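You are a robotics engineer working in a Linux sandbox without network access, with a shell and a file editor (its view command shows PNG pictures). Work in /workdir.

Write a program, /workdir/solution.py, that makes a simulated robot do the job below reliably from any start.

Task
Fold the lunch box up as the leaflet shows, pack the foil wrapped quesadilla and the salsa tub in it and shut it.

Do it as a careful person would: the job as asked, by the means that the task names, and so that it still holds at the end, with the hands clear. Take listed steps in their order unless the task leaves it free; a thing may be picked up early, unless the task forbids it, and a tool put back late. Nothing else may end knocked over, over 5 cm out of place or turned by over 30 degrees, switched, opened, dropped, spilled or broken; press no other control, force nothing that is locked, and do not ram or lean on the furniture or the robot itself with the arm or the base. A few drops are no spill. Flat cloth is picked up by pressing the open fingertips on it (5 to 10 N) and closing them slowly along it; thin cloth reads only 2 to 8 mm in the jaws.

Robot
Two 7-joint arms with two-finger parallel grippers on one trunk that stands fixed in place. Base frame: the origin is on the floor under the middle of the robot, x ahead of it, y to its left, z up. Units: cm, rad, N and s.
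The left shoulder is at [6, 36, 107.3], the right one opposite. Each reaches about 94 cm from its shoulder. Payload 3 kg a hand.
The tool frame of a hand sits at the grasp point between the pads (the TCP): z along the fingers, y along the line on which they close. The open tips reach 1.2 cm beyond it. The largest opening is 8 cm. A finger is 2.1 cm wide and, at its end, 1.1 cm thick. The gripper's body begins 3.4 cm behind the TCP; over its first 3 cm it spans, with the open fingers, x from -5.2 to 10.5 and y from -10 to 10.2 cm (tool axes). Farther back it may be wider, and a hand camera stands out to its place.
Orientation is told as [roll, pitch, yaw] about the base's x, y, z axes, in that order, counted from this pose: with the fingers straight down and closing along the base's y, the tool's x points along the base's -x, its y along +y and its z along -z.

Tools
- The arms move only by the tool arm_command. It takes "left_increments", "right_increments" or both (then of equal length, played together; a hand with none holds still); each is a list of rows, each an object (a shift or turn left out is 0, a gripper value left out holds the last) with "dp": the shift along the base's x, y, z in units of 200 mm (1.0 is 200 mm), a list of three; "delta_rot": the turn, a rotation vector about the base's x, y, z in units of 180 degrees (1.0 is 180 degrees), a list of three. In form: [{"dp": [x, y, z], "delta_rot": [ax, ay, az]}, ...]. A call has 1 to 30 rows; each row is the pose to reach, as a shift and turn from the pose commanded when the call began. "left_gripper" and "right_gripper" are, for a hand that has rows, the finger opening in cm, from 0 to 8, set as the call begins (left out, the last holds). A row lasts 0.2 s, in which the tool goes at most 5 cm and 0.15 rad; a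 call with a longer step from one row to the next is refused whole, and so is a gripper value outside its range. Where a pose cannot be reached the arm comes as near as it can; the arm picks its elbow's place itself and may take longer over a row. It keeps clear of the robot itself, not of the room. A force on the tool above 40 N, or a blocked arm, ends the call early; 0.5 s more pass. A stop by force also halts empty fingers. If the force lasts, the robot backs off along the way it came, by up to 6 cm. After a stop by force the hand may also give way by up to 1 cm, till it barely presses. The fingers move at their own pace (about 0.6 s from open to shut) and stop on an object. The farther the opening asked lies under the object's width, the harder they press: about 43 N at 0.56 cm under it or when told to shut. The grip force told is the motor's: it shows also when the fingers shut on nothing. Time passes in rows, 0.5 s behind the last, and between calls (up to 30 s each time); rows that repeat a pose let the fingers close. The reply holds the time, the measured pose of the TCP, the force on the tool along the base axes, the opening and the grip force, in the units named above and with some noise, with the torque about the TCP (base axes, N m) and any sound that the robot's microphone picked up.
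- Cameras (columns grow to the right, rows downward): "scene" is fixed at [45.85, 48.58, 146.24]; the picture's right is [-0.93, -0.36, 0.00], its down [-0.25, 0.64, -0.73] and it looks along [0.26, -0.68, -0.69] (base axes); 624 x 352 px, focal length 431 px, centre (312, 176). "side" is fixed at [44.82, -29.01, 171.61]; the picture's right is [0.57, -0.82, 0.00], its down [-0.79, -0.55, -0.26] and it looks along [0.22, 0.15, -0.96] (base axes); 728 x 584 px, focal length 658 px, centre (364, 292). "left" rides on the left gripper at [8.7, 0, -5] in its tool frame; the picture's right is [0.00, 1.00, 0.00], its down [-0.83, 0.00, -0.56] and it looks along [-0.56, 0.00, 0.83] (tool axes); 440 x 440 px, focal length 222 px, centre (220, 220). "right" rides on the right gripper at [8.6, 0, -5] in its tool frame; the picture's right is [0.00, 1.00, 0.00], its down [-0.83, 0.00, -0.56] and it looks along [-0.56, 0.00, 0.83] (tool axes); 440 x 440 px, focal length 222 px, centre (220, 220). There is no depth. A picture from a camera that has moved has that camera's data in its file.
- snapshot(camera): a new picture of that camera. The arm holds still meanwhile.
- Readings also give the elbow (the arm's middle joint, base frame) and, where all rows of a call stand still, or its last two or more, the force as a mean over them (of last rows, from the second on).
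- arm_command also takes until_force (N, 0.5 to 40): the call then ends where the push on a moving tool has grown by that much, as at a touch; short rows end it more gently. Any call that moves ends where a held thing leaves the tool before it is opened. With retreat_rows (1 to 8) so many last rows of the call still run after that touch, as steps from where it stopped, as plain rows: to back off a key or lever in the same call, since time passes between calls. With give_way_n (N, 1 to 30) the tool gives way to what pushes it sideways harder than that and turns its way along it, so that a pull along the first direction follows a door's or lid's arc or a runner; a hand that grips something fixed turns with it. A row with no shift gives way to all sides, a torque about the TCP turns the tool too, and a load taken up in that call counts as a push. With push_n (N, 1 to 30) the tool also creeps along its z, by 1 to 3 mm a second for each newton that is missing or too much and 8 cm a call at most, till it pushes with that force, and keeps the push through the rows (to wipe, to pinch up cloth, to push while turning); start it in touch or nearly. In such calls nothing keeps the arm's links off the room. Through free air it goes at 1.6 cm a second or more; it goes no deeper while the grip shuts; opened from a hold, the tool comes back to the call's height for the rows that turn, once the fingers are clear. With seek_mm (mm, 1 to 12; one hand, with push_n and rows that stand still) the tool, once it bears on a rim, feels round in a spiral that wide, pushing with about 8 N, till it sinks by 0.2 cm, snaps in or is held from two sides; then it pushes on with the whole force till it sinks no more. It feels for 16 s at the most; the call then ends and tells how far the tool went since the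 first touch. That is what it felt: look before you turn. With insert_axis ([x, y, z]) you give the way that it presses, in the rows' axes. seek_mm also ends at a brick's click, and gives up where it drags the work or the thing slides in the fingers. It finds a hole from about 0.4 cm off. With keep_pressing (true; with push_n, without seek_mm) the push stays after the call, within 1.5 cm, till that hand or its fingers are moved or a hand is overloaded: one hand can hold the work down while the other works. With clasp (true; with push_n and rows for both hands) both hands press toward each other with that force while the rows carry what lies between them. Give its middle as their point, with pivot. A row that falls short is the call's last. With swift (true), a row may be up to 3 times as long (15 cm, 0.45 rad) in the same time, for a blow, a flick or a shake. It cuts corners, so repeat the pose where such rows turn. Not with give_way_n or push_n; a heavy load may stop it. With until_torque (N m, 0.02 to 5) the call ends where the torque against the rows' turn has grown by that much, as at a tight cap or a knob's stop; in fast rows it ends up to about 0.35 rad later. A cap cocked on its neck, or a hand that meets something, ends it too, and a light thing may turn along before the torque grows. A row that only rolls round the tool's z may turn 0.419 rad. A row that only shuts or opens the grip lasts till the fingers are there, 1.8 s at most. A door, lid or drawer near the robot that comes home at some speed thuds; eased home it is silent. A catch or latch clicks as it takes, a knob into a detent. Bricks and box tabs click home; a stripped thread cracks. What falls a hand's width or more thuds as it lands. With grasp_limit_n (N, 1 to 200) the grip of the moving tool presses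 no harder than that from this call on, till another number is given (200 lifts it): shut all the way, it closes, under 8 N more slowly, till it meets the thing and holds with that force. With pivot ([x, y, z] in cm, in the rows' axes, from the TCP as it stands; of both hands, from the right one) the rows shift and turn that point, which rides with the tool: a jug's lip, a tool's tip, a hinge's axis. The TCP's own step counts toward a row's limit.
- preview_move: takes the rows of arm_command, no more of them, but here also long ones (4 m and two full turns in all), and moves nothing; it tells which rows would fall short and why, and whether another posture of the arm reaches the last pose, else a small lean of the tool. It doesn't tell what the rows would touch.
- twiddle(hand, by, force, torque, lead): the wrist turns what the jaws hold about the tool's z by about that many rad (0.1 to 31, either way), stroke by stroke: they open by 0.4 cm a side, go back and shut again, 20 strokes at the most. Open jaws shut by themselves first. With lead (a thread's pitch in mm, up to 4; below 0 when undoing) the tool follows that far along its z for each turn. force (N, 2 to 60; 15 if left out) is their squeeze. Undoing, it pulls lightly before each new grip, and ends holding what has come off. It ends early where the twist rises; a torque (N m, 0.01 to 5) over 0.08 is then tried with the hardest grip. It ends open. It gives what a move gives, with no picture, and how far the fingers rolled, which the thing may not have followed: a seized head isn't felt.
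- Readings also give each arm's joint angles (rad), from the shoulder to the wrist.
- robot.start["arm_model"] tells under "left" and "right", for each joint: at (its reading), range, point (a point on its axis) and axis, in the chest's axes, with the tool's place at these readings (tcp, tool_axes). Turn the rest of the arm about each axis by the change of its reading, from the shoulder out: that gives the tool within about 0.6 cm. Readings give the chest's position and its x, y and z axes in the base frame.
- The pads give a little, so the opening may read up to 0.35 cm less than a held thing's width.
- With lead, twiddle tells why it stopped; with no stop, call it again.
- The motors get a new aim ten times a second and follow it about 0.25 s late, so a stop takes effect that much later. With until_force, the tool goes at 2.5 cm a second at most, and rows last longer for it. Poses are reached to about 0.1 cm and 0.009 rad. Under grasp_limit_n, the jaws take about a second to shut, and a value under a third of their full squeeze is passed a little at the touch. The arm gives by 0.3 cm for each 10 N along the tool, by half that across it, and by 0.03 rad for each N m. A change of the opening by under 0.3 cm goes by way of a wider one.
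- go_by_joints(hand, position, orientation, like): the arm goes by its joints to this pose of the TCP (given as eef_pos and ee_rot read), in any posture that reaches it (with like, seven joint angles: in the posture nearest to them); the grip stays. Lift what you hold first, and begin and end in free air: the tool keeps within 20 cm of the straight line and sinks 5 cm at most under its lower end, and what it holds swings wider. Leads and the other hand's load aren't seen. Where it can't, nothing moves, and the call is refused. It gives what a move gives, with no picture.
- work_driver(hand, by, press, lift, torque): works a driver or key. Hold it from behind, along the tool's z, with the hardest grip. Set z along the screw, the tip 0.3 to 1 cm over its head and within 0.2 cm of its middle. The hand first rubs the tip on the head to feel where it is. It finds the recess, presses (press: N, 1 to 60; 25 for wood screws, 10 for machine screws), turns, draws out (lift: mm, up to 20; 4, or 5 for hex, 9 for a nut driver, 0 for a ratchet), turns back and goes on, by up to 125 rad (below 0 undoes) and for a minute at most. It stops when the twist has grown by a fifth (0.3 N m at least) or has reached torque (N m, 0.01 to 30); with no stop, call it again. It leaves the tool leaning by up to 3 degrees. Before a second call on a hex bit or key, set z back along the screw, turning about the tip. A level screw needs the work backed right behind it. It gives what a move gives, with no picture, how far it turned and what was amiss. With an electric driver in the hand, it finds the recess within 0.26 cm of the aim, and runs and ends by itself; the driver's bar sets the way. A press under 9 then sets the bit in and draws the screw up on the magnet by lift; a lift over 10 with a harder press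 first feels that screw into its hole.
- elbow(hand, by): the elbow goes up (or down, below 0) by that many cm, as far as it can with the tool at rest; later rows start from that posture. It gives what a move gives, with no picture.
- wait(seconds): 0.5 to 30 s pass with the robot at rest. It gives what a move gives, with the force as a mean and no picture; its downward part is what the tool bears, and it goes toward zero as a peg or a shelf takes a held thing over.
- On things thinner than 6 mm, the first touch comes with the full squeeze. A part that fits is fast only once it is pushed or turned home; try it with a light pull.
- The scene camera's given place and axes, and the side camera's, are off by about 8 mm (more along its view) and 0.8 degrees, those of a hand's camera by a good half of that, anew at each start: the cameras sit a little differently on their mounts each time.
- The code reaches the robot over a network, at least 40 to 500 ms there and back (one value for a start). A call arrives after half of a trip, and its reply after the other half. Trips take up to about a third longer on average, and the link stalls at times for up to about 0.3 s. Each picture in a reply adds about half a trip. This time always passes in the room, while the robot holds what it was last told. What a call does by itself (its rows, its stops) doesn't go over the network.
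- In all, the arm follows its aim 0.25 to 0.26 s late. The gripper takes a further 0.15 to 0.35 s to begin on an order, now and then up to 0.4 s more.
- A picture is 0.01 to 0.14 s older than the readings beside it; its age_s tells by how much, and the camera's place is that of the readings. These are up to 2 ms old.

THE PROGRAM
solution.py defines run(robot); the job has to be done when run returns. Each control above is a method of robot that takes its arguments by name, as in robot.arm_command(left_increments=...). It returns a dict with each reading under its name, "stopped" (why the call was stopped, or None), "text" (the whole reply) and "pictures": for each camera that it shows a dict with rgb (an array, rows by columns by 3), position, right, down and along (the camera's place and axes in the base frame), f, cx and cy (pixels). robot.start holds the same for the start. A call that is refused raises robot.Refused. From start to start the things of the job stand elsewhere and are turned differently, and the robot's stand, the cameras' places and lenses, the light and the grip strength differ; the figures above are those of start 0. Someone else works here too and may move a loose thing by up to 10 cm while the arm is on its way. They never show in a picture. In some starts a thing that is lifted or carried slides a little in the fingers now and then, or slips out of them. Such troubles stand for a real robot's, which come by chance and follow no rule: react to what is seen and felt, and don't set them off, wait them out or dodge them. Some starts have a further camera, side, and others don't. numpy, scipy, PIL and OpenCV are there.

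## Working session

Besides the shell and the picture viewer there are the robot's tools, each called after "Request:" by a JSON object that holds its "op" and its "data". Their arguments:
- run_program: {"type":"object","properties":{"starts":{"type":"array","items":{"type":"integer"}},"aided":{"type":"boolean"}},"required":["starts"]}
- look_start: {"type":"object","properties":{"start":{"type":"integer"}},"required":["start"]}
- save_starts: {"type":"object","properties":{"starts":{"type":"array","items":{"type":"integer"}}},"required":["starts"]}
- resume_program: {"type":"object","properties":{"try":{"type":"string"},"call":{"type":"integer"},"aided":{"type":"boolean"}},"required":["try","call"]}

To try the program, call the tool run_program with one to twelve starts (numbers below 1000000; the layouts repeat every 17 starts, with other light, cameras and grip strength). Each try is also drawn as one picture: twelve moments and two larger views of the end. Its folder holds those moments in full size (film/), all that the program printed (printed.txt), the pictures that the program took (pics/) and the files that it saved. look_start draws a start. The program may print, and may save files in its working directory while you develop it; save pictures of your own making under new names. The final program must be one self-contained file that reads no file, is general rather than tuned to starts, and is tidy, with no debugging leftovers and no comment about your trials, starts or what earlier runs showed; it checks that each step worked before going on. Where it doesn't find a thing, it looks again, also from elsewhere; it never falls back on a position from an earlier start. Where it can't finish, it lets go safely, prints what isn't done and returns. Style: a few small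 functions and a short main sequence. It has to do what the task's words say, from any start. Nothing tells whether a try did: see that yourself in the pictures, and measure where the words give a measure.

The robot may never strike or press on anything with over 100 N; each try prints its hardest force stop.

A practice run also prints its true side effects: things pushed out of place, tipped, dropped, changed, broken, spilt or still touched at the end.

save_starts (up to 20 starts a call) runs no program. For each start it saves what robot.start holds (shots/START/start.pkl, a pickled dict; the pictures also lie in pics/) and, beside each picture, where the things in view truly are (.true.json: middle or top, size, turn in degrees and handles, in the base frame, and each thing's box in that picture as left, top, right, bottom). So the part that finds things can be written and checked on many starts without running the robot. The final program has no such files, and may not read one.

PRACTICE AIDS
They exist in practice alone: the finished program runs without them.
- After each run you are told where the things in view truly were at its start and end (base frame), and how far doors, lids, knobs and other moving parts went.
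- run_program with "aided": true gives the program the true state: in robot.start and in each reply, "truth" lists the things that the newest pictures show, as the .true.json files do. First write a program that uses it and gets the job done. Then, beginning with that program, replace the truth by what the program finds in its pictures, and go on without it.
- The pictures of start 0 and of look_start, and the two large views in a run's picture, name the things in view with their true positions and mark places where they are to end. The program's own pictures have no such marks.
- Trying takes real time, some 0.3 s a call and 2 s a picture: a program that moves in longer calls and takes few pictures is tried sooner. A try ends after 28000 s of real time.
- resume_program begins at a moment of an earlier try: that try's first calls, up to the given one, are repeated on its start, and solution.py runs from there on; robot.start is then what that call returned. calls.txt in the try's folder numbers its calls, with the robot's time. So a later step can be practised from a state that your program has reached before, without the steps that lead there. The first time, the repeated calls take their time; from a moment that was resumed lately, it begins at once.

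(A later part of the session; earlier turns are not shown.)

```bash
cd /workdir && cat src/d_steps.py
```

```text
# ---------------------------------------------------------------- fingers on the card

def face(crease, flat, up, a, r):
    """The point r from the crease on the outside of a panel that is folded by a, and the outside's normal."""
    normal = sind(a) * flat - cosd(a) * up
    return crease + r * (cosd(a) * flat + sind(a) * up) + .15 * normal, normal


def bearing(frame, contact, turn, gap=0., toward=None, overlap=0.):
    """The pose in which a fingertip bears on a panel: the one that lies toward a direction, or else both, shut."""
    point, normal = contact
    sides = (-1, 1) if toward is None else (np.sign(turn[:, 1] @ toward),)
    finger = np.array([(x, k * (gap / 2 + back * (1.1 + .41 * d)), 1.2 - d)
                       for k in sides for x in (-1, 1) for back in (0, 1) for d in (0, 1.6)])
    tip = np.array([0, np.mean(sides) * (gap / 2 + (1.1 + .41 * overlap if overlap else .55)), 1.2 - overlap])
    return frame.pose(point + normal * ((tip - finger) @ turn.T @ normal).max(), turn, tip)


def standing(frame, u, v, w, turn):
    """The pose with the fingertips over (u, v) and their lowest corner at w."""
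    return frame.pose((u, v, w + .9 * abs(turn[2, 0])), turn)


def on_front(frame, u, lean, fold, depth=2.2, tipped=0.):
    """The pose that grips the front wall at this fold, with the floor tipped up about its back crease."""
    foot, a = np.array([u, 5.27 - 10.54 * cosd(tipped), .15 + 10.54 * sind(tipped)]), fold + tipped
    return frame.pose(foot + (4.93 - depth) * np.array([0, -cosd(a), sind(a)]), rot(X, 90 - a) @ hand(0, lean))


def grip_card(arm):
    arm.stay(grip=0)
    check(.12 < arm.gap < .6, 'the card is not in the fingers')


def stand_on(arm, frame, u, v, turn, newtons):
    arm.reach(standing(frame, u, v, .8, turn))
    arm.press(newtons)


def lift_off(arm, height=0.):
    arm.shift(1.6 * Z, step=.5, jolts=1)
    if height:
        arm.shift(height * Z)


# ---------------------------------------------------------------- making room

# Pairs of places on the flat blank for two fingertips.
PRESS_POINTS = np.array([[(-12.5, 3, 0), (12.5, 3, 0)], [(0, -7.5, 0), (0, 17.5, 0)],
                         [(-12, -3, 0), (5, 16, 0)], [(12, -3, 0), (-5, 16, 0)]])


def feel_table(job):
    """Touches the blank at a handy place, which gives the table's height."""
    arm, points = job.right, job.box.frame.point(PRESS_POINTS.reshape(-1, 3))
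    x, y, _ = min(points, key=lambda point: np.hypot(point[0] - 48, point[1] + 20))
    arm.fly(job.at(x, y).pose((0, 0, 2), hand(0)), 10 * Z, 0)
    arm.stay(15, push_n=6)
    check(arm.force[2] > 2, 'the table was not felt')
    job.sight.table = arm.pose[0][2] - 1.5
    lift_off(arm)
    job.look(arm)


def get_bearings(job):
    """Finds the blank, then learns from it the table's height and how the cameras sit."""
    job.survey()
    job.sight.learn_wood(job.pictures)
    job.find_box(job.pictures, spread=180, calibrate=True)
    feel_table(job)
    job.find_box(job.pictures, spread=8, calibrate=True)
    job.edge, job.right_end = job.sight.table_sides(job.pictures)
    job.find_loose_food()


def grasp_turn(job, food):
    """The turn of the hand that closes across the food and keeps clear of the wall beside the table, or None."""
    wrist = [(6.5 * cosd(a), 6.5 * sind(a)) for a in range(0, 360, 30)]
    outline = np.array([(10.5, 0), *product((-3.2, 3.2), (-11, 11)), *wrist])

    def cost(camera):
        skew = abs(wrap(2 * (camera - food.frame.yaw))) / 2 if food is job.quesadilla else 0
        clear = food.frame.origin[1] + (outline @ hand(camera)[1, :2]).min() > job.right_end - .7
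        return skew / 15 + abs(camera - 180) / 200 if clear and skew < 20 else np.inf
    camera = min(range(96, 277), key=cost)
    return hand(camera) if cost(camera) < np.inf else None


def slide(arm, start, by, turn):
    """Shut fingertips come down on a thing's top and pull it along."""
    for height in (9, 5):
        arm.fly((start + height * Z, turn), grip=0)
    arm.feel((start + 1.5 * Z, turn))
    arm.stay(10, push_n=5)
    check(arm.force[2] > 1 and arm.pose[0][2] > start[2] + .4, 'the food is not under the fingertips')
    arm.shift(by, step=.3, push_n=5)
    lift_off(arm)
    arm.fly((start + by + 9 * Z, turn), rise=False)


def pick(job, food):
    """Takes the food by its upper part, so that the hand need not go deep into the box."""
    arm, off_middle = job.right, .7 if food is job.quesadilla else 0

    def pose(height, turn):
        return food.frame.point((0, 0, height)) + off_middle * turn[:, 0], turn

    def still_there():
        return job.sight.fills_outline(food, *job.snap(arm, gap=arm.gap))
    for _ in range(8):
        before, turn = food.frame.origin, grasp_turn(job, food)
        cramped = np.maximum((40, job.right_end + 12, 0) - before, 0)
        place, turn = pose(11, hand(100) if turn is None else turn)
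        arm.fly((place + cramped, turn), 3 * Z, 7.4)
        job.find_food(food, job.snap(arm))
        turn = grasp_turn(job, food)
        if np.linalg.norm(food.frame.origin - before) > 2.5:
            continue
        if turn is None:
            slide(arm, food.frame.point((0, 0, food.height)) - .8 * Y, 4 * Y, hand(96, -6))
            job.find_food(food, job.snap(arm))
            continue
        if not arm.feel(pose(11, turn)):
            job.right_end += .8
            continue
        arm.reach(pose(4, turn), step=3)
        if arm.feel(pose(food.height + .25, turn)) and still_there():
            arm.stay(3, grip=0, grasp_limit_n=15)
            if 3.5 < arm.gap < 5.2:
                job.carried = food
                return arm.shift(3 * Z, step=2)
            arm.stay(grip=7.4)
    raise Failed(f'the {food.name} is not in the fingers')


def carry_food(job, *path):
    for pose in path:
        job.right.move(pose, step=3)
        check(job.right.gap > 3, f'the {job.carried.name} slipped out')


def lower(job, *path):
    """Lowers the food until it stands. If it slips out on the way, the fingertips feel it lie there."""
    arm = job.right
    touched = not arm.feel(*path)
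    low = arm.pose[0][2] < path[-1][0][2] + 1.3
    check(low and (touched or arm.gap > 3), f'the {job.carried.name} was not set down')
    job.carried = None


def leave_food(arm):
    arm.stay(grip=arm.gap + .6, grasp_limit_n=200, jolts=1)
    arm.shift(4 * Z, step=1.5)


def lay_down(job):
    """Puts the carried food on a free place by the table's right end."""
    sight, food = job.sight, job.carried
    free = job.bare.copy()
    for other in job.others(food):
        sight.paint(free, other.outline, 0)
    y = max(job.right_end + 12, -43)
    room = cv2.distanceTransform(free, cv2.DIST_L2, 3)[:, np.searchsorted(sight.ys, y)] * sight.CELL
    x = sight.xs[(10 * np.minimum(room, 5) - abs(sight.xs - 52)).argmax()]
    food.frame = Frame((x, y, sight.table), 0)
    low, turn = food.frame.point((0, 0, food.height + .2)), hand(180)
    carry_food(job, (np.r_[x, y, job.right.aim[0][2]], turn), (low + 2 * Z, turn))
    lower(job, (low, turn))
    leave_food(job.right)
    job.right.shift(6 * Z)


def set_aside(job, food):
    """Moves food that lies within the sweep of the flaps out of it."""
    if food.outline[:, 1].max() > -36.5:
        pick(job, food)
        lay_down(job)
        job.find_food(food, job.snap(job.right))


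def drag(job, goal):
    """Two fingertips pull the blank along. It slips under them, so they go a quarter farther than it should."""
    start, middle = job.box.frame, np.array([0, 4, 0])
    turn = np.clip(1.25 * wrap(goal.yaw - start.yaw), -50, 50)
    shift = 1.25 * (goal.point(middle) - start.point(middle))

    def frame_at(f):
        yaw = start.yaw + f * turn
        return Frame(start.point(middle) + f * shift - rot(Z, yaw) @ middle, yaw)

    def azimuth(pair):
        return np.degrees(np.arctan2(*(pair[0] - pair[1])[1::-1]))

    def awkward(pair):
        nearest = min(frame_at(f).point(pair)[:, 0].min() for f in (0, 1))
        return abs(wrap(start.yaw + azimuth(pair) + turn / 2 - 82)) + 20 * max(0, job.edge + 3 - nearest)
    pair = min([*PRESS_POINTS, *PRESS_POINTS[:, ::-1]], key=awkward)

    def pose(arm, f, w):
        frame, point = frame_at(f), pair[job.arms.index(arm)]
        lean = np.clip(56 - frame.point(point)[0], 0, 18)
        upright = frame.axes @ hand(azimuth(pair) + 90 + 90 * arm.side)
        return Frame(frame.point(point), 0).pose((0, 0, w + sind(lean)), rot(Y, lean) @ upright)
    for arm in job.arms:
        arm.fly(pose(arm, 0, 8), grip=0, elbow_out=3 - 4 * arm.side)
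    job.play({arm: [pose(arm, 0, .7)] for arm in job.arms}, step=2)
    job.play({arm: [arm.aim] * 5 for arm in job.arms}, push_n=5)
    job.box.frame = frame_at(.5)
    with suppress(Failed):
        job.play({arm: [pose(arm, f, arm.aim[0][2] - pose(arm, 0, 0)[0][2]) for f in np.linspace(0, 1, 8)[1:]]
                  for arm in job.arms}, step=.7, push_n=5)
        job.box.frame = frame_at(.8)
    away = (0, .3), (0, .6), (0, 2), (0, 8), (5, 22)
    job.play({arm: [(arm.aim[0] + (0, -arm.side * out, up), arm.aim[1]) for out, up in away] for arm in job.arms})


def bring_to_edge(job):
    """Turns the blank in the open, then lays it with its front wall over the table's edge."""
    for _ in range(12):
        for arm in job.arms:
            job.view(arm)
        job.find_box(job.snap(*job.arms), ('front', 'back') if job.box.folds['front'] else ())
        goal, (u, v, _) = job.at(job.edge + 7.2, -9), job.at(job.edge + 7.2, -9).local(job.box.frame.origin)
        turn = abs(wrap(goal.yaw - job.box.frame.yaw))
        if turn < 4 and abs(u) < 1.5 and abs(v) < .8:
            return
        drag(job, goal if turn < 25 else job.at(max(job.edge + 13, 40), -11))
    raise Failed('the blank does not follow the fingers')


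# ---------------------------------------------------------------- front and back walls

def lift_front(job):
    """The right hand holds the blank down while a pad of the left lifts the overhanging wall, then grips it."""
    left, right = job.arms
    frame, turn = job.frame(left), rot(X, 17) @ hand(0, -8)

    def pad(a, overlap, bite, gap=7.):
        r = 4.93 - bite
        edge = face(np.array([6.1, -5.27, .15]), -Y, Z, a, r)[0]
        return frame.pose(edge + overlap * rot(X, 17) @ -Z, turn, (0, -np.sign(turn[1, 1]) * gap / 2, 1.2))
    left.fly(pad(0, -3.5, -2.5), 6 * Z, 7, elbow_out=7)
    right.fly(standing(job.frame(right), 6, 5.8, 4, hand(0, -6)), 4 * Z, 8, elbow_out=None if job.edge < 33 else 7)
    right.reach(standing(job.frame(right), 6, 5.8, .8, hand(0, -6)))
    left.reach(*[pad(0, 1.2, bite) for bite in (-1.5, -.6, .4)], step=.5)
    right.press(26)
    job.box.frame = Frame(frame.point((0, .5, 0)), frame.yaw)
    frame = job.frame(left)
    lifting = (0, 1.2, 0), (12, 1.2, .2), (25, 1.2, .15), (40, 1.63, .1), (60, 2.2, .1)
    left.move(*[pad(a, *keyed(a, lifting)) for a in (3, 7, 12, 18, 25, 32, 39, 46, 53, 60, 67)], step=1)
    for gap in (4.5, 2):
        left.move(pad(69, 2.2, 0, gap), grip=gap)
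    right.ease_off(15)
    left.move(pad(69, 2.2, 0, .3), grip=0, jolts=1)
    check(.12 < left.gap < .9, 'the front wall is not in the fingers')
    job.holder = left


def raise_front(job):
    """Creases the back wall by tipping the floor up, and folds the front wall far over so that it stays up."""
    left, right = job.arms
    bring_to_edge(job)
    lift_front(job)
    frame, turn = job.frame(right), hand(270, 30)

    def wall(fold, tipped=0):
        return on_front(frame.of(left), 6.1, -8, fold, tipped=tipped)
    lift_off(right)
    right.move(*[standing(frame, 11.4, *place) for place in ((12, 3, hand(0)), (12, 3, turn), (7.8, 1.5, turn))])
    stand_on(right, frame, 11.4, 7.8, turn, 14)
    left.move(*[wall(69 - a, a) for a in (*range(0, 69, 4), *range(60, 19, -5))], step=1.5)
    lift_off(right)
    right.move(standing(frame, 11.4, 10, 8, turn), standing(frame, 11.4, 20, 14, turn))
    left.move(*[wall(a, 4) for a in (65, 80, 90, 100, 108, 115, 108, 100)], step=1.5)
    nearer = np.clip(frame.origin[0] - 45.7, 0, 2) * -X
    left.move(*[(wall(a, 4)[0] + f * nearer, wall(a, 4)[1]) for a, f in ((90, .4), (80, .8), (68, 1))], step=1)
    job.box.frame = Frame(frame.origin + nearer, frame.yaw)
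    release(job, 4.2)
    job.look(right, dict(front=60, back=19))
    check(job.box.folds['front'] > 40, 'the front wall does not stay up')


def raise_back(job):
    """The left hand pins a side flap while the right sweeps the lid, and with it the back wall, far over."""
    left, right = job.arms
    left.fly(standing(job.frame(left), 17, 0, 4, hand(0, -8)), 7 * Z, 6, elbow_out=5)
    stand_on(left, job.frame(left), 17, 0, hand(0, -8), 20)
    frame = job.look(right, dict(front=job.box.folds['front'], back=max(job.box.folds['back'], 19)))
    crease, turn, start = np.array([3.5, 5.27, .15]), hand(270, 20), job.box.folds['back']
    check(start > 9, 'the lid does not stand off the table')

    def by_edge(a, overlap, behind=0):
        return frame.pose(face(crease + behind * Y, Y, Z, a, 19.7)[0], turn, (1, 0, 1.2 - overlap))

    def by_face(a, r=None):
        r = r or np.interp(a, (75, 110, 140), (17.7, 16, 12))
        return frame.pose(face(crease, Y, Z, a, r)[0], turn, (1, 0, 1.2))
    overlap = np.clip(19.7 * sind(start) - 1.5, 1.5, 4)
    right.fly(frame.offset(by_edge(start, 0), (8, 0, 12)), grip=0)
    right.fly(by_edge(start, -3, 1.5), 5 * Z)
    right.move(by_edge(start, overlap, 1.5))
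    right.move(*[by_edge(a, np.interp(a, (start, 70), (overlap, 2))) for a in np.linspace(start, 70, 12)],
               *[by_face(a) for a in range(75, 141, 5)], step=2.5)
    right.move(by_face(146), step=.5)
    right.move(*[by_face(a) for a in range(140, 64, -5)], by_face(65, 23), step=3)
    lift_off(left, 9)
    job.look(right, dict(front=60, back=70, lid=0))
    check(job.box.folds['back'] > 55, 'the back wall does not stay up')


# ---------------------------------------------------------------- ears and side walls

# Grips on the front wall: the place along it, the hand's lean, the wall's fold, the depth and the elbow's place.
CARRYING, LEANING, UPRIGHT = (5.2, -4, 80, 2.2, 7), (5.2, -29, 82, 2.2, None), (3.6, -2, 80, 2.2, 8)
LOCKED = (4.2, -33, 88, 1.8, -2)


def release(job, gap=2.5):
    if job.holder:
        job.holder.let_go(7, gap)
        job.box.folds['front'] = 88 if job.grip is LOCKED else 62
        job.holder = job.grip = None


def swing_front(job, fold):
    """Turns the holder about the front crease till the wall stands at this fold."""
    frame, (p, R) = job.box.frame, job.holder.aim
    crease, turn = frame.point((0, -5.27, .15)), frame.axes @ rot(X, job.box.folds['front'] - fold) @ frame.axes.T
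    job.holder.move((crease + turn @ (p - crease), turn @ R), turn=.06)
    job.box.folds['front'] = fold


def take_hold(job, arm, grip):
    (u, lean, fold, depth, *posture), frame = grip, job.frame(arm)
    first, via, gap = (fold, frame.axes @ (5, -5, 4), 3) if grip is LOCKED else (76, 3 * Z, 6)
< truncated lines 338-419 >
...rn face(np.array([8.33, v, .15]), X, Z, a, r)


def crease_flap(job, arm, folds, top):
    """The holder lifts the box so that a finger gets under the side flap's end, which is then folded up to top."""
    frame, holder, turn, usual = job.frame(arm), job.holder, hand(0, -28), job.box.folds['front']
    swing_front(job, folds[0])
    p, R = holder.aim

    def lifted(f):
        return p + 4.3 * f * Z, frame.axes @ rot(-Y, 6 * f) @ frame.axes.T @ R

    def under(point, overlap):
        return frame.pose(point, turn, (-1, 0, 1.2 - overlap))

    def by_edge(a, overlap, out=0):
        return under((8.33 + 10.75 * cosd(a) + out, -3, .15 + 10.75 * sind(a)), overlap)
    holder.move(lifted(1), step=1)
    arm.fly(under((21, -3, 6.3), -2), 3 * Z, 0, elbow_out=4 - 6 * arm.side)
    arm.move(under((21, -3, 6.3), 3.5), under((19.7, -3, 6.3), 3.5), step=2)
    fractions = np.linspace(0, 1, 8)
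    job.play({arm: [under((19.5 - 2.9 * f ** 1.5, -3, 6.3 + .8 * f), 3.3) for f in fractions],
              holder: [lifted(1 - f) for f in fractions]}, step=.7)
    arm.move(*[by_edge(a, np.interp(a, (40, 70), (3.3, 2))) for a in range(45, 71, 5)], step=1.5)
    swing_front(job, folds[1])
    over = [bearing(frame, on_flap(a, 9, -3), turn) for a in np.linspace(72, top, 6)]
    arm.move(*over, *over[::-1], by_edge(60, 2), by_edge(50, 2), by_edge(42, 2, 1.5), by_edge(42, -5, 1.5), step=1.5)
    swing_front(job, usual)
    job.look(arm, {arm.name + ' side': 45, 'back': job.box.folds['back']})
    check(job.box.folds[arm.name + ' side'] > 30, 'the side flap does not stay up')


def roll_in(job, arm):
    """One finger stands the side flap up and rolls it over the ears, then the other closes on it from outside."""
    frame = job.frame(arm)

    def inner_wall(a):
        rim = min(.75 * a, 70)
        crease = np.array([8.33 - .7 * sind(rim), -.7, 5.24 + .7 * cosd(rim)])
        contact = face(crease, Z, -X, a, np.interp(a, (90, 145), (3.5, 3.4)))
        return bearing(frame, contact, hand(270, 0, np.interp(a, (40, 100), (20, 4))), 5, -X)
    job.clicks, start = 0, min(job.box.folds[arm.name + ' side'] - 6, 46)
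    up = [bearing(frame, on_flap(a, 10.75, -.7), hand(270, 0, 20), 5, -X, 1.6) for a in np.linspace(start, 90, 8)]
    arm.fly(frame.offset(up[0], 1.5 * X), 6 * Z, 5, elbow_out=1 - 3 * arm.side)
    arm.move(*up, step=1.5)
    arm.move(*[inner_wall(a) for a in range(10, 141, 10)], step=1)
    arm.move(frame.pose((8, -.7, 1.9), hand(270, 0, 2)), step=.5)
    for gap in (3.2, 1.4):
        arm.stay(grip=gap)


def click_home(job, arm):
    """Pinches the double wall and presses on its rim with the palm. Tells whether the tabs clicked into the floor."""
    def press_rim(rows):
        with suppress(Failed):
            arm.stay(rows, push_n=28)
    arm.reach(job.frame(arm).pose((8, -.7, 1.15), hand(270)), step=.3)
    arm.stay(3, grip=.85)
    press_rim(14)
    if job.clicks >= 2:
        locked = [f'{arm.name} {panel}' for panel in ('side', 'rim', 'inner', 'front ear', 'back ear')]
        job.box.folds.update(dict.fromkeys(locked, 90), front=88, back=88)
    arm.stay(3, grip=3)
    if job.clicks < 2:
        arm.shift(1.7 * Z)
        arm.stay(grip=1.4)
        return False
    press_rim(10)
    arm.shift(8 * Z)
    return True


FIRST_PLACE, SECOND_PLACE, LAST_PLACE = (53, -10), (54, -17), (48, -5)


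def fold_right_ears(job):
    arm = job.right
    hold_box(job, job.left, LEANING, FIRST_PLACE)
    if job.box.folds['right back ear'] < 30:
        start_back_ear(job, arm)
    fold_ear(job, arm, 'front', FRONT_EAR, 0, 165, elbow_out=-2)
    job.look(arm, dict(back=job.box.folds['back']))
    fold_ear(job, arm, 'back', BACK_EAR, 30, 165, elbow_out=-12, twist=2)
    job.view(arm, rise=False)
    job.look(arm, dict(back=job.box.folds['back']), ('right front ear', 'right back ear'), fly=False)


def crease_right_flap(job):
    hold_box(job, job.left, LEANING, FIRST_PLACE)
    crease_flap(job, job.right, (78, 72), 112)


def fold_left_ears(job):
    arm = job.left
    hold_box(job, job.right, UPRIGHT, FIRST_PLACE)
    fold_ear(job, arm, 'front', FRONT_EAR, 0, 145, elbow_out=10)
    job.look(arm, dict(back=job.box.folds['back']), ['left front ear'])


def lock_right_side(job):
    """The left hand keeps both walls upright, by the back wall and the front ear, while the right rolls its side in.

    The rim only drops between the walls when the front wall leans out a little, so the left hand eases off for that.
    """
    left, right = job.arms
    if job.box.folds['right inner']:
        return
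    frame = hold_box(job, right, UPRIGHT, FIRST_PLACE)

    def clamp(u, v, w):
        return frame.pose((u, v, w), hand(180, 75), (-1.05, 4, 1.2))
    swing_front(job, 90)
    left.fly(clamp(14, 11, 7.5), 4 * Z, 8, elbow_out=4)
    left.move(clamp(8.6, 11, 6.2), clamp(8.6, 6.4, 6.2), step=1.5)
    left.reach(clamp(8.1, 5.55, 5.6), step=.6)
    left.bear_down(15)
    release(job)
    job.holder = left
    job.look(right, {'front': 92, 'back': 87, 'right side': job.box.folds['right side']})
    check(min(job.box.folds['front'], job.box.folds['back']) > 81, 'the walls are not held upright')
    roll_in(job, right)
    for newtons in (2.9, 2, 15, 1.4, 15, 5):
        left.ease_off(newtons)
        if click_home(job, right):
            left.shift(1.5 * Z, step=.5)
            left.move(frame.offset(left.aim, (7, 1, 1)), frame.offset(left.aim, (10, 1, 9)))
            job.holder = None
            return
        left.bear_down(15)
    raise Failed('the tabs did not click home')


def crease_left_flap(job):
    arm = job.left
    hold_box(job, job.right, LOCKED, SECOND_PLACE)
    if job.box.folds['left back ear'] < 30:
        start_back_ear(job, arm)
    fold_ear(job, arm, 'back', BACK_EAR, 35, 163, elbow_out=None)
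    fold_ear(job, arm, 'front', FRONT_EAR_LOCKED, 55, 168, elbow_out=10)
    job.look(arm, folded=('left front ear', 'left back ear'))
    crease_flap(job, arm, (88, 88), 88)


def lock_left_side(job):
    """The tabs drag on the floor here, so the hand first pinches them into place with a slight lift."""
    arm = job.left
    if job.box.folds['left inner']:
        return
    hold_box(job, job.right, LOCKED, SECOND_PLACE)
    roll_in(job, arm)
    release(job)
    arm.shift(.4 * Z, step=.1, grip=.85)
    arm.stay(grip=1.4)
    check(any(click_home(job, arm) for _ in range(5)), 'the tabs did not click home')


# ---------------------------------------------------------------- packing and shutting

def place_box(job):
    """Carries the open box to where both hands can get at it from the sides."""
    hold_box(job, job.left, LOCKED, LAST_PLACE)
    release(job)


def slide_fallen(job, food):
    """Slides fallen food to where it can be taken again or, within the box, to the nearer of the two places."""
    arm, turn = job.right, hand(270)
    for tries in range(4):
        frame = job.frame(arm)
        u, v, _ = frame.local(food.frame.origin)
        if u < 8 and (1.8 < abs(u) < 3.2 or tries == 3):
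            job.packed[food] = np.sign(u)
        if u > 21 or food in job.packed:
            return
        arm.fly(frame.pose((22, -2, 10), turn), grip=0)
        if u < 8:
            top, by, roll = (u, min(v, -.3), food.height + .3), 1.6 * (2.5 * np.sign(u) - u), 0
        else:
            top, by, roll = (u + .3, v, food.height + .3), min(24 - u, 9), 18
        slide(arm, frame.point(top), frame.axes @ (by, 0, 0), frame.axes @ hand(270, 0, roll))
        arm.move(frame.pose((22, -2, 10), turn))
        if not job.find_in_box(food):
            job.find_food(food, job.snap(arm))


def pack(job, food):
    """The quesadilla goes right up to the back wall, which leaves room for the tuck flap in front of it."""
    arm, (u, v, w) = job.right, (2.1, .1, 1.2) if food is job.quesadilla else (2.5, -.3, 2.3)
    u *= -job.packed.get(job.quesadilla, 1)
    job.view(job.left, 17.5)
    slide_fallen(job, food)
    if food in job.packed:
        return
    pick(job, food)
    turn = hand(270)
    carry_food(job, job.frame(arm).pose((20, -1, 4), turn))
    frame = job.look(job.left, fly=False).of(arm)
    carry_food(job, *[frame.pose(place, turn) for place in ((15, -.9, 7.5), (u, -.9, 7.5))])
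    lower(job, *[frame.pose(place, turn) for place in ((u, -.9, w + .6), (u, v, w + .5), (u, v, w))])
    job.packed[food] = np.sign(u)
    leave_food(arm)
    arm.move(frame.pose((u, -2, 9), turn), frame.pose((22, -3, 9), turn))


HINGE = np.array([0, 5.53, 5.18])


def along_lid(a):
    return np.array([0, -sind(a), cosd(a)])


def fold_wing(job, arm):
    """From the side, one finger turns the lid's wing in, and both then pinch it flat against the lid."""
    frame, turn = job.frame(arm), hand(180, 70)
    crease = HINGE + 6.5 * along_lid(-3) + 7.2 * X
    path = [bearing(frame, face(crease, X, -Y, a, 3), turn, 4, -Y) for a in (*range(0, 91, 10), *range(99, 136, 9))]
    arm.fly(frame.offset(path[0], (5, 1.2, 0)), 6 * Z, 4, elbow_out=2 - 2 * arm.side)
    arm.move(frame.offset(path[0], 1.2 * Y), *path, step=1.5)
    arm.move(*[frame.pose(crease + (-2.5, -.2, 0), turn)] * 6, step=.5, grip=0, grasp_limit_n=15)
    check(.35 < arm.gap < 2.2, 'the wing is not in the fingers')
    job.holder, job.box.folds[arm.name + ' wing'] = arm, 103


def leave_wing(job, arm):
    arm.stay(grip=5, grasp_limit_n=200)
    arm.move(job.frame(arm).offset(arm.aim, (8, 0, 1)), step=2)


def astride(frame, lid, flap, roll):
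    """One finger on the lid and the other on its tuck flap, which that sets to the given fold."""
    turn = rot(X, roll) @ hand(0, -8)
    reach = 10.17 + .15 * np.tan(np.radians(flap / 2)) - 3.5 * sind(flap - 90 + lid - roll) / sind(flap)
    place = HINGE + X + reach * along_lid(lid) + .15 * along_lid(lid - 90)
    return frame.pose(place, turn, (0, np.sign(turn[1, 1]) * 1.75, 1.2))


# For each angle of the lid: the tuck flap's fold and the hand's roll.
SHUTTING = (-3, 110, -30), (60, 112, 15), (68, 110, 14), (76, 100, 9), (84, 92, 3), (91.5, 90, 0)


def fold_wings(job):
    left, right = job.arms
    frame = job.look(left, dict(lid=job.box.folds['lid']))
    top = [frame.pose(HINGE + 3.5 * X + r * along_lid(-3), hand(0, -12)) for r in (15.6, 11.6)]
    left.fly(top[0], 3 * Z, 4, elbow_out=5)
    left.move(top[1], step=2)
    grip_card(left)
    fold_wing(job, right)
    left.let_go(5, 4)
    left.move(frame.offset(left.aim, 18 * X))
    fold_wing(job, left)
    leave_wing(job, right)


def tuck_lid(job):
    """The right hand folds the tuck flap and leads it in behind the front wall; the left holds lid, then box, still."""
    left, right = job.arms
    if job.holder is not left:
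        check(job.box.folds['lid'] < 20, 'the lid hangs half open')
        fold_wing(job, left)
    frame = job.look(right, dict(lid=0))
    crease, turn = HINGE + X + 10.17 * along_lid(-3), rot(X, -30) @ hand(0, -8)
    contacts = [face(crease, along_lid(-3), along_lid(87), a, 3.3) for a in range(0, 101, 10)]
    path = [bearing(frame, contact, turn, 3.5, -Y) for contact in contacts]
    right.fly(frame.offset(path[0], 1.5 * Y), 5 * Z, 3.5)
    right.move(*path, astride(frame, *SHUTTING[0]), step=1.5)
    leave_wing(job, left)

    def rim(u, w):
        return job.frame(left).pose((u, -1, w), hand(180, 80), (-1.05, 0, 1.2))

    def close(*angles):
        right.move(*[astride(frame, a, *keyed(a, SHUTTING)) for a in angles], step=1.2)
    left.move(rim(15, 10), rim(8.3, 7), step=2.5)
    left.reach(rim(8.15, 5.9))
    left.bear_down(12)
    close(*range(0, 51, 5))
    left.find_aim()
    left.move(*[frame.of(left).offset(left.aim, by) for by in ((0, 0, .4), (.3, 0, .8), (8, 0, 3))], step=2)
    close(55, 60, 63, 66, 69, 72, 76, 80, 84, 88, 90)
    lift_off(right, 8)
    left.move(frame.of(left).offset(left.aim, (2, 0, 16)))
    job.holder = None


def see_lid_down(job):
    box = job.box
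    job.view(job.right)
    guesses = [(box.frame, {**box.folds, 'lid': a, 'tuck': 90}) for a in (92, 60, 40, 20, 0)]
    match = job.sight.best_fit(box, job.snap(job.right), (), guesses)
    check(match > .5 and box.folds['lid'] > 70, 'the lid sprang open')


def shut_lid(job):
    """Tucks the lid in, presses it down, feels its height and sees that it stays."""
    arm = job.right
    if job.box.folds['lid'] < 70:
        tuck_lid(job)
    see_lid_down(job)
    arm.fly(job.frame(arm).pose((0, -3.2, 7.5), hand(0, -8)), 4 * Z, 0)
    arm.stay(14, push_n=8)
    height = arm.pose[0][2] - 1.2 - job.sight.table
    lift_off(arm)
    check(height < 5.7, 'the lid is not right down')
    see_lid_down(job)


# ---------------------------------------------------------------- the job

def clear_hands(job):
    """Frees both hands from the box, the one that holds it last, takes them up and apart and puts down any food."""
    if job.right.gap < 3:
        job.carried = None
    arms = sorted(job.arms, key=lambda arm: arm is job.holder)
    job.holder = job.grip = None
    for arm in arms:
        laden = job.carried and arm is job.right
        arm.find_aim()
        with suppress(Failed):
            if not laden:
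                arm.stay(grip=np.clip(4.5, arm.gap + .6, arm.gap + 2.5) if arm.gap > .12 else 0, grasp_limit_n=200)
            arm.shift(Z, step=.5, jolts=1)
            arm.shift(-6 * arm.aim[1][:, 2], step=2)
            arm.rise(job.sight.table + (10 if laden else 24))
    for arm in arms:
        with suppress(Failed):
            arm.shift(-arm.side * np.clip(16 + arm.side * (arm.aim[0][1] + 10), 0, 12) * Y)
    if job.carried:
        lay_down(job)


def recover(job):
    """Lets go and looks the table over afresh."""
    clear_hands(job)
    if job.edge:
        job.survey()
        creases = 'front', 'back', 'lid', 'left side', 'right side'
        check(job.sight.find_again(job.box, job.pictures, creases), 'the box is not in sight')
        job.find_loose_food()


def attempt(job, step, *arguments):
    """Does a step, with five more tries if it fails. Returns None, or the last problem."""
    problem = None
    for _ in range(6):
        try:
            if problem:
                recover(job)
            return step(job, *arguments)
        except Failed as failure:
            problem = failure
    return problem


def run(robot):
    job = Job(robot)
    steps = [(get_bearings,), *[(set_aside, food) for food in job.food], (raise_front,), (raise_back,),
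             (fold_right_ears,), (crease_right_flap,), (fold_left_ears,), (lock_right_side,),
             (crease_left_flap,), (lock_left_side,), (place_box,), *[(pack, food) for food in job.food],
             (fold_wings,), (shut_lid,)]
    for number, step in enumerate(steps):
        problem = attempt(job, *step)
        if problem:
            with suppress(Failed):
                clear_hands(job)
            print(f'Stopped: {problem}. Not done:', ', '.join(s[0].__name__.replace('_', ' ') for s in steps[number:]))
            return
    print('The lunch box is folded, packed and shut.')
```

```bash
cd /workdir && sed -n 336,421p src/d_steps.py; cat src/x3.py; cat res.sh mkd.sh mk2.sh ov.sh st.sh
```

```text
    (u, lean, fold, depth, *posture), frame = grip, job.frame(arm)
    first, via, gap = (fold, frame.axes @ (5, -5, 4), 3) if grip is LOCKED else (76, 3 * Z, 6)
    arm.fly(on_front(frame, u, lean, first, -1), via, gap, *posture)
    arm.reach(on_front(frame, u, lean, first, depth), step=2)
    if gap > 3:
        arm.stay(grip=3)
    grip_card(arm)
    arm.shift(max(arm.force[2] - 2, 0) / 33 * Z)
    job.holder, job.grip, job.box.folds['front'] = arm, grip, first
    swing_front(job, fold)


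def carry_box(job, goal):
    start, (p, R) = job.box.frame, job.holder.aim
    end = goal.point(start.local(p)), goal.axes @ start.axes.T @ R
    job.holder.move((p + .4 * Z, R), goal.offset(end, .4 * Z), step=2.5, turn=.08)
    job.holder.move(end, step=.2)
    job.box.frame = goal


def hold_box(job, arm, grip, place):
    """Has the arm hold the box by its front wall at this place. Returns the box's frame for the other arm."""
    goal = job.at(*place)

    def off():
        return np.linalg.norm(job.box.frame.origin - goal.origin) + abs(wrap(job.box.frame.yaw - goal.yaw)) / 3
    for _ in range(4):
        if (job.holder, job.grip) != (arm, grip):
            release(job)
            job.park(arm.other)
            job.look(arm, {crease: job.box.folds[crease] for crease in ('front', 'back')})
            take_hold(job, arm, grip if grip is LOCKED or off() < 4 else CARRYING)
        if off() > 2.5:
            carry_box(job, goal)
        if job.grip is grip:
            frame = job.look(arm.other, dict(back=job.box.folds['back']))
            if off() < 2.5:
                return frame
    raise Failed('the box does not stay at its place')


# For each angle of an ear: the hand's camera, lean and roll, and the finger's place along and up the ear.
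BACK_EAR_PAD = ((-18, 5, -30, 0, 4.2, 2.8), (0, 0, -30, 0, 4.1, 2.8), (30, -15, -30, 8, 3.8, 2.7),
                (60, -65, -30, 15, 3.6, 2.7), (90, -75, -28, 20, 3.6, 2.8))
BACK_EAR = ((40, -80, -31, 12, 3.6, 2.8), (80, -88, -31, 14, 3.5, 2.8), (120, -95, -26, 20, 3.3, 3),
            (168, -98, -23, 23, 3.1, 3))
FRONT_EAR = ((0, -20, -22, 0, 3.3, 2.2),)
FRONT_EAR_LOCKED = ((0, -30, -22, 10, 3.3, 2.6), (70, -60, -22, 20, 3.3, 2.8))


def on_ear(job, arm, wall, a, table, gap=0.):
    camera, lean, roll, r, up = keyed(a, table)
    k, fold = (1 if wall == 'back' else -1), job.box.folds[wall]
    if table is BACK_EAR:
        lean += .35 * (88 - fold) * np.clip(a / 60 - 1, 0, 1)
    contact = face(np.array([8, k * (5.27 + up * cosd(fold)), .15 + up * sind(fold)]), X, rot(X, k * fold) @ Z, a, r)
    return bearing(job.frame(arm), contact, hand(camera, lean, roll), gap, contact[1] if gap else None)


def start_back_ear(job, arm):
    """A pad reaches in behind the ear, under the lid's wing, and turns it out to where shut fingers can get at it."""
    frame = job.frame(arm)
    path = [on_ear(job, arm, 'back', a, BACK_EAR_PAD, 7) for a in (-18, *range(-10, 101, 10), *range(90, 49, -10))]
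    arm.fly(frame.offset(path[0], (5, 0, 3)), 5 * Z, 7, elbow_out=4 - 6 * arm.side)
    arm.move(frame.offset(path[0], (2.5, 0, .5)), path[0], step=3)
    arm.move(*path[1:], frame.offset(path[-1], (2, 0, 5.5)), step=1.5)
    job.box.folds[arm.name + ' back ear'] = 50


def fold_ear(job, arm, wall, table, start, top, **posture):
    """Folds an ear over to top; it springs back to about half of that."""
    frame = job.frame(arm)
    path = [on_ear(job, arm, wall, a, table) for a in np.linspace(start, top, 16)]
    first = frame.offset(path[0], (0, -1.2 * (start == 0), 0))
    arm.fly(frame.offset(first, (3, 0, 6)), grip=0, **posture)
    arm.move(frame.offset(first, (1, 0, 4)), first, step=3)
    arm.move(*path, *path[-3:], step=1.2)
    back = [on_ear(job, arm, wall, a, table) for a in np.linspace(top, .42 * top, 8)]
    arm.move(*back, frame.offset(back[-1], (1, 0, 5)), step=2.5)
    job.box.folds[f'{arm.name} {wall} ear'] = .51 * top


def on_flap(a, r, v):
    return face(np.array([8.33, v, .15]), X, Z, a, r)


DROPS = [5.0, 11.3, 5.0]
_carry0 = carry_food
def carry_food(job, *path):
    if len(path) == 2 and STEP[0] >= 12 and DROPS and job.frame(job.right).local(path[1][0])[0] < 5:
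        u = DROPS.pop(0)
        if u is not None:
            job.right.move(path[0], job.frame(job.right).pose((u, -.9, 7.5), hand(270)), step=3)
            job.right.stay(4, grip=6); job.right.stay(4, grip=0)
    _carry0(job, *path)
_spot0 = Sight.spot
def _spot(self, picture, frame, first):
    r = _spot0(self, picture, frame, first); say("   SPOT", None if r is None else frame.local(r)); return r
Sight.spot = _spot
#!/bin/bash
# res.sh RUN STEP [LAST_STEP] [extra files]: build a dev solution that starts at that step of that run
cd /workdir; (echo "STATE = $(cat runs/$1/state$(printf %02d $2).txt)"; echo "LAST_STEP = ${3:-99}") > /tmp/state.py; ./mkd.sh /tmp/state.py "${@:4}"; grep -o "'call': [0-9]*" /tmp/state.py
#!/bin/bash
cd /workdir; ./mk2.sh src/a_core.py src/b_sight.py src/c_job.py src/d_steps.py src/probe.py "$@"
#!/bin/bash
cd /workdir; cat "$@" > solution.py; python3 -m py_compile solution.py
#!/bin/bash
# ov.sh RUNNO: overview of all starts of a run
for d in /workdir/runs/$1_start*; do echo "#### $(basename $d): $(tail -1 $d/printed.txt | cut -c1-110)"
awk '/^==/{s=$2" "$3} /^\[/{n=$1; last=$0} /FAILED|STOP|REFUSED|FIT recover lunch/{ if ($0 !~ /force on the tool changed/ && $0 !~ /FAILED.*stopped in row/) print "   ", s, n, substr($0,4,120)} END{sub(/.*\| /,"",last); gsub(/\?/,"",last); print "    END", n, last}' $d/log.txt | cut -c1-190 | head -${2:-9}; done
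#!/bin/bash
# st.sh RUN STEP [grep pattern]: that step's log, compact
sed -n "/^== $2 /,/^== $(($2+1)) /p" /workdir/runs/$1/log.txt | grep -E "${3:-.}" | sed -E "${4:-}" | sed -E 's/\?//g; s/the commanded pose.*//' | cut -c1-230
```

```bash
cd /workdir && cat src/probe.py | head -120; ./ov.sh 098 3 | grep -E "####|END" | cut -c1-200
```

```text
# ---------------------------------------------------------------- DEV PROBE
import pickle, sys
np.set_printoptions(precision=2, suppress=True, linewidth=200)
LOG = open('log.txt', 'w'); TRUTH = {}; FRESH = set(); COUNT = [0]; LAST = {}
def say(*a): print(*a, file=LOG, flush=True)
def note(r):
    t = r.get('truth')
    if t:
        if isinstance(t, dict): t = t.get('things', t)
        TRUTH.update({x['name']: x for x in t}); FRESH.clear(); FRESH.update(x['name'] for x in t)
def abbr(n): return ''.join(w[0] for w in n[10:].split()).upper() if n != 'lunch box lid' else 'LID'
def truebox(): t = TRUTH['lunch box']; return Frame([*t['centre'][:2], 74.], t['yaw'])
def angles():
    if 'lunch box' not in TRUTH: return ''
    b = TRUTH['lunch box']
    return ' '.join(f"{abbr(n)}={t['now']:.0f}{'' if n in FRESH else '?'}" for n, t in sorted(TRUTH.items()) if 'now' in t and abs(t['now']) > 1.5) + f" @{b['centre'][0]},{b['centre'][1]},{b['yaw']:.0f}" + (f" tilt{b['tilt']}" if b['tilt'] else '') + foods()
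def foods():
    o = ''
    for n, k in (('foil wrapped quesadilla', 'Q'), ('salsa tub', 'T')):
        if n in FRESH:
            l = truebox().local(np.array(TRUTH[n]['centre']))
            if abs(l[0]) < 9 and abs(l[1]) < 7: o += f' {k}({l[0]:.1f},{l[1]:.1f},{l[2]:.1f})'
            elif STEP[0] in (1, 2, 12, 13): o += f" {k}{TRUTH[n]['centre']}{TRUTH[n]['yaw']:.0f}"
    return o
def caller():
    f = sys._getframe(2)
    while f.f_back and (f.f_code.co_qualname.startswith(('Rig.', 'Arm.', '_', 'Job.call', 'Job.snap', 'Job.look', 'Job.view', 'Job.park', 'Job.find', 'grip_card', 'lift_off', 'stand_on', 'carry_food')) or f.f_code.co_name[0] == '<'): f = f.f_back
    return f'{f.f_code.co_name}:{f.f_lineno-f.f_code.co_firstlineno}'
_call0 = Rig.call
def _call(self, control, **a):
    if not COUNT[0]: note(self.robot.start)
    where = caller()
    try: stopped = _call0(self, control, **a)
    except Failed as e: say('   REFUSED', where, str(e)[:300]); raise
    COUNT[0] += 1; r = self.reply; note(r); o = f'[{COUNT[0]}] {where}'; f = lambda v, n=2: ' '.join(f'{x:.{n}f}' for x in v)
    for arm in self.arms:
        p, F = arm.pose[0], arm.force
        if arm.name in LAST and np.linalg.norm(p-LAST[arm.name][0]) < .05 and np.linalg.norm(F) < 2.5 and abs(arm.gap-LAST[arm.name][1]) < .2: continue
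        LAST[arm.name] = p, arm.gap
        if 'lunch box' in TRUTH: B = truebox().of(arm); p, F = B.local(p), F @ B.axes
        o += f' {arm.name[0]}[{f(p, 1)}] F[{f(F, 1)}] g{arm.gap:.2f}'
        q = arm.reading('joint angles')
        if abs(q[4]) > 2.4 or q[5] < -.45: o += f' q[{f(q, 1)}]'
    extra = [l for l in r['text'].split('\n') if ':' not in l[:22] and not l.startswith(('left_', 'right_', 'stops so far')) and 'joints allow' not in l and l]
    say(o, '|', angles(), *re.findall('heard.*', r['text']))
    if stopped: say('   STOP', stopped[:130], '|', ' '.join(extra)[len(stopped):][:300], *[f(arm.reading('joint angles'), 1) for arm in self.arms if 'blocked' in stopped])
    elif extra and control == 'arm_command': say('   NOTE', ' '.join(extra)[:300])
    if control == 'snapshot':
        keep = {k: v for k, v in r.items() if k not in ('text', 'truth', 'pictures')}
        pickle.dump(dict(where=where, picture=r['pictures'][a['camera']], camera=a['camera'], reply=keep, truth=dict(TRUTH), fresh=set(FRESH)), open(f'look{COUNT[0]:03d}.pkl', 'wb'))
    return stopped
Rig.call = _call

OVERRIDE = False; RETRY = True
NAMES={'front':'front wall','back':'back wall','lid':'lid','tuck':'tuck flap',**{f'{s} {a}':f'{s} {b}' for s in('left','right') for a,b in (('side','outer wall'),('rim','wall top'),('inner','inner wall'),('front ear','front ear'),('back ear','back ear'),('wing','lid wing'))}}
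def truefold(c): return TRUTH.get('lunch box '+NAMES[c], {}).get('now', 0.)
_fit0 = Sight.fit
def _fit(self, thing, pictures, creases=(), **k):
    if sys._getframe(1).f_code.co_name == 'best_fit': return _fit0(self, thing, pictures, creases, **k)
    prior = dict(frame=(*thing.frame.origin, thing.frame.yaw), folds=dict(thing.folds), creases=list(creases), error=dict(self.error), wood=dict(self.wood), table=self.table, thing=thing.name, options=k)
    pickle.dump(prior, open(f'fit{COUNT[0]:03d}_{thing.name[:4]}.pkl', 'wb'))
    q = _fit0(self, thing, pictures, creases, **k); n = {'quesadilla': 'foil wrapped quesadilla'}.get(thing.name, thing.name); t = TRUTH.get(n)
    o = f'   FIT {caller()} {thing.name} q={q:.2f}'
    if t:
        B = Frame([*t['centre'][:2], 74.], t['yaw']); o += f" err {B.local(thing.frame.origin)} {wrap(thing.frame.yaw-B.yaw):.1f}{'' if n in FRESH else '?'} prior {B.local(np.array(prior['frame'][:3]))[:2]}"
        o += ''.join(f' {c} {thing.folds[c]:.0f}/{truefold(c):.0f}' for c in creases)
        if OVERRIDE and n == 'lunch box' and len(pictures) == 1:
            thing.frame = Frame([*t['centre'][:2], self.table], t['yaw']); thing.folds.update({c: truefold(c) for c in creases}); q = .9
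    else: o += f' at {thing.frame.origin} {wrap(thing.frame.yaw):.0f} ' + ''.join(f' {c} {thing.folds[c]:.0f}' for c in creases)
    say(o); return q
Sight.fit = _fit
_again0 = Sight.find_again
def _again(self, thing, pictures, creases):
    pickle.dump(dict(frame=(*thing.frame.origin, thing.frame.yaw), folds=dict(thing.folds), creases=list(creases), error=dict(self.error), wood=dict(self.wood), table=self.table, thing=thing.name, options={}), open(f'fit{COUNT[0]:03d}_lunc.pkl', 'wb'))
    ok = _again0(self, thing, pictures, creases); B = truebox()
    say('   FIT recover lunch box', ok, B.local(thing.frame.origin), round(wrap(thing.frame.yaw-B.yaw)), *[f'{c} {thing.folds[c]:.0f}/{truefold(c):.0f}' for c in creases]); return ok
Sight.find_again = _again
_Failed0 = Failed.__init__
def _Failed(self, *a): _Failed0(self, *a); say('   FAILED', caller(), str(a[0])[:200])
Failed.__init__ = _Failed
_attempt0 = attempt
STATE = None; STEP = [-1]; LAST_STEP = 99
def fr(f): return None if f is None else (*map(float, f.origin), float(f.yaw))
def state_of(job):
    S = job.sight
    return dict(step=STEP[0], call=COUNT[0], error={k: v.tolist() for k, v in S.error.items()}, wood={k: float(v) for k, v in S.wood.items()}, table=float(S.table),
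                box=fr(job.box.frame), folds={k: float(v) for k, v in job.box.folds.items()}, food=[fr(f.frame) for f in job.food], edge=job.edge and float(job.edge), right_end=job.right_end and float(job.right_end),
                holder=job.holder and job.holder.name, grip=next((n for n in ('CARRYING', 'LEANING', 'UPRIGHT', 'LOCKED') if globals()[n] is job.grip), None), packed=len(job.packed),
                aims={a.name: (a.aim[0].tolist(), a.aim[1].tolist()) for a in job.arms}, readings={k: np.asarray(v).tolist() for k, v in job.reply.items() if k.startswith(('left_', 'right_'))})
def restore(job, s):
    S = job.sight; S.error = {k: np.array(v) for k, v in s['error'].items()}; S.wood, S.table = s['wood'], s['table']; F = lambda f: Frame(f[:3], f[3])
    job.box.frame = F(s['box']); job.box.folds.update(s['folds']); job.edge, job.right_end = s['edge'], s['right_end']
    for f, x in zip(job.food, s['food']): f.frame = F(x)
    job.holder = s['holder'] and getattr(job, s['holder']); job.grip = s['grip'] and globals()[s['grip']]; job.packed = dict(zip(job.food[:s['packed']], (-1, 1))); COUNT[0] = s['call']
    for a in job.arms: a.aim = tuple(map(np.array, s['aims'][a.name]))
    note(job.robot.start); job.bare = np.uint8((S.xs[:, None] > job.edge) & (S.xs[:, None] < 68) & (S.ys > job.right_end))
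_Rig0 = Rig.__init__
def _Rig(self, robot):
    if STATE:
        robot.start = {**STATE['readings'], 'time_s': 0, 'arm_model': STATE['arm_model'], 'chest position': [0, 0, 107.3], **robot.start}
    _Rig0(self, robot)
Rig.__init__ = _Rig
def attempt(job, step, *a):
    STEP[0] += 1
    if STATE and STEP[0] < STATE['step'] or STEP[0] > LAST_STEP: return
    if STATE and STEP[0] == STATE['step']: restore(job, STATE)
    open(f'state{STEP[0]:02d}.txt', 'w').write(repr({**state_of(job), 'arm_model': job.robot.start['arm_model']}))
    say('==', STEP[0], step.__name__, 't', job.reply['time_s'])
    if RETRY: return _attempt0(job, step, *a)
    try: step(job, *a)
    except Failed as e: return e
#### 098_start41: The lunch box is folded, packed and shut.
    END [455] BW=88 FW=87 LBE=89 LFE=89 LIW=87 LLW=103 LOW=89 LWT=92 LID=95 RBE=89 RFE=89 RIW=89 RLW=103 ROW=89 RWT=90 TF=84 @49.5,-5.4,-87 Q(2.2,0.1,1.1) T(-2.6,-0.7,1.3)
#### 098_start44: The lunch box is folded, packed and shut.
#### 098_start58: The lunch box is folded, packed and shut.
    END [429] BW=89 FW=87 LBE=89 LFE=89 LIW=87 LLW=103 LOW=89 LWT=92 LID=94 RBE=89 RFE=89 RIW=89 RLW=103 ROW=89 RWT=90 TF=85 @49.4,-5.1,-88 Q(2.3,0.0,1.1) T(-2.0,-1.0,1.3)
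#### 098_start66: The lunch box is folded, packed and shut.
    END [468] BW=89 FW=86 LBE=89 LFE=89 LIW=87 LLW=103 LOW=89 LWT=92 LID=94 RBE=89 RFE=89 RIW=90 RLW=103 ROW=89 RWT=90 TF=85 @49.4,-5.1,-89 Q(2.4,0.1,1.1) T(-2.4,-0.7,1.3)
#### 098_start68: The lunch box is folded, packed and shut.
    END [463] BW=91 FW=86 LBE=89 LFE=89 LIW=87 LLW=103 LOW=89 LWT=92 LID=92 RBE=89 RFE=89 RIW=88 RLW=103 ROW=89 RWT=91 TF=87 @49.1,-5.4,-87 Q(2.3,0.1,1.1) T(-2.6,-1.2,1.3)
#### 098_start71: The lunch box is folded, packed and shut.
    END [460] BW=91 FW=87 LBE=90 LFE=89 LIW=87 LLW=103 LOW=89 LWT=92 LID=92 RBE=89 RFE=89 RIW=88 RLW=103 ROW=89 RWT=91 TF=88 @49.5,-5.2,-87 Q(2.1,0.1,1.1) T(-2.5,-0.9,1.3)
#### 098_start74: The lunch box is folded, packed and shut.
    END [464] BW=90 FW=86 LBE=89 LFE=89 LIW=87 LLW=103 LOW=89 LWT=92 LID=93 RBE=89 RFE=89 RIW=89 RLW=103 ROW=89 RWT=90 TF=86 @49.7,-5.2,-88 Q(2.2,0.0,1.1) T(-2.4,-0.6,1.3)
#### 098_start76: The lunch box is folded, packed and shut.
    END [451] BW=89 FW=87 LBE=89 LFE=89 LIW=87 LLW=103 LOW=89 LWT=93 LID=93 RBE=89 RFE=89 RIW=89 RLW=103 ROW=89 RWT=90 TF=86 @49.1,-5.2,-88 Q(2.5,-0.1,1.1) T(-2.5,-0.7,1.3)
#### 098_start79: Stopped: stopped in row 3 (right hand): the force on the tool passed its limit at 40 N (the readings are from 
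#### 098_start80: Stopped: the tabs did not click home. Not done: lock left side, place box, pack, pack, fold wings, shut lid
#### 098_start81: The lunch box is folded, packed and shut.
    END [455] BW=90 FW=87 LBE=89 LFE=89 LIW=87 LLW=103 LOW=89 LWT=92 LID=93 RBE=89 RFE=89 RIW=89 RLW=103 ROW=89 RWT=90 TF=86 @49.4,-5.3,-86 Q(2.1,-0.0,1.1) T(-2.7,-0.8,1.3)
#### 098_start82: The lunch box is folded, packed and shut.
    END [470] BW=91 FW=87 LBE=90 LFE=89 LIW=87 LLW=103 LOW=89 LWT=92 LID=91 RBE=90 RFE=89 RIW=89 RLW=103 ROW=89 RWT=90 TF=88 @49.8,-5.4,-86 Q(1.9,-0.0,1.1) T(-2.8,-0.8,1.3)
```

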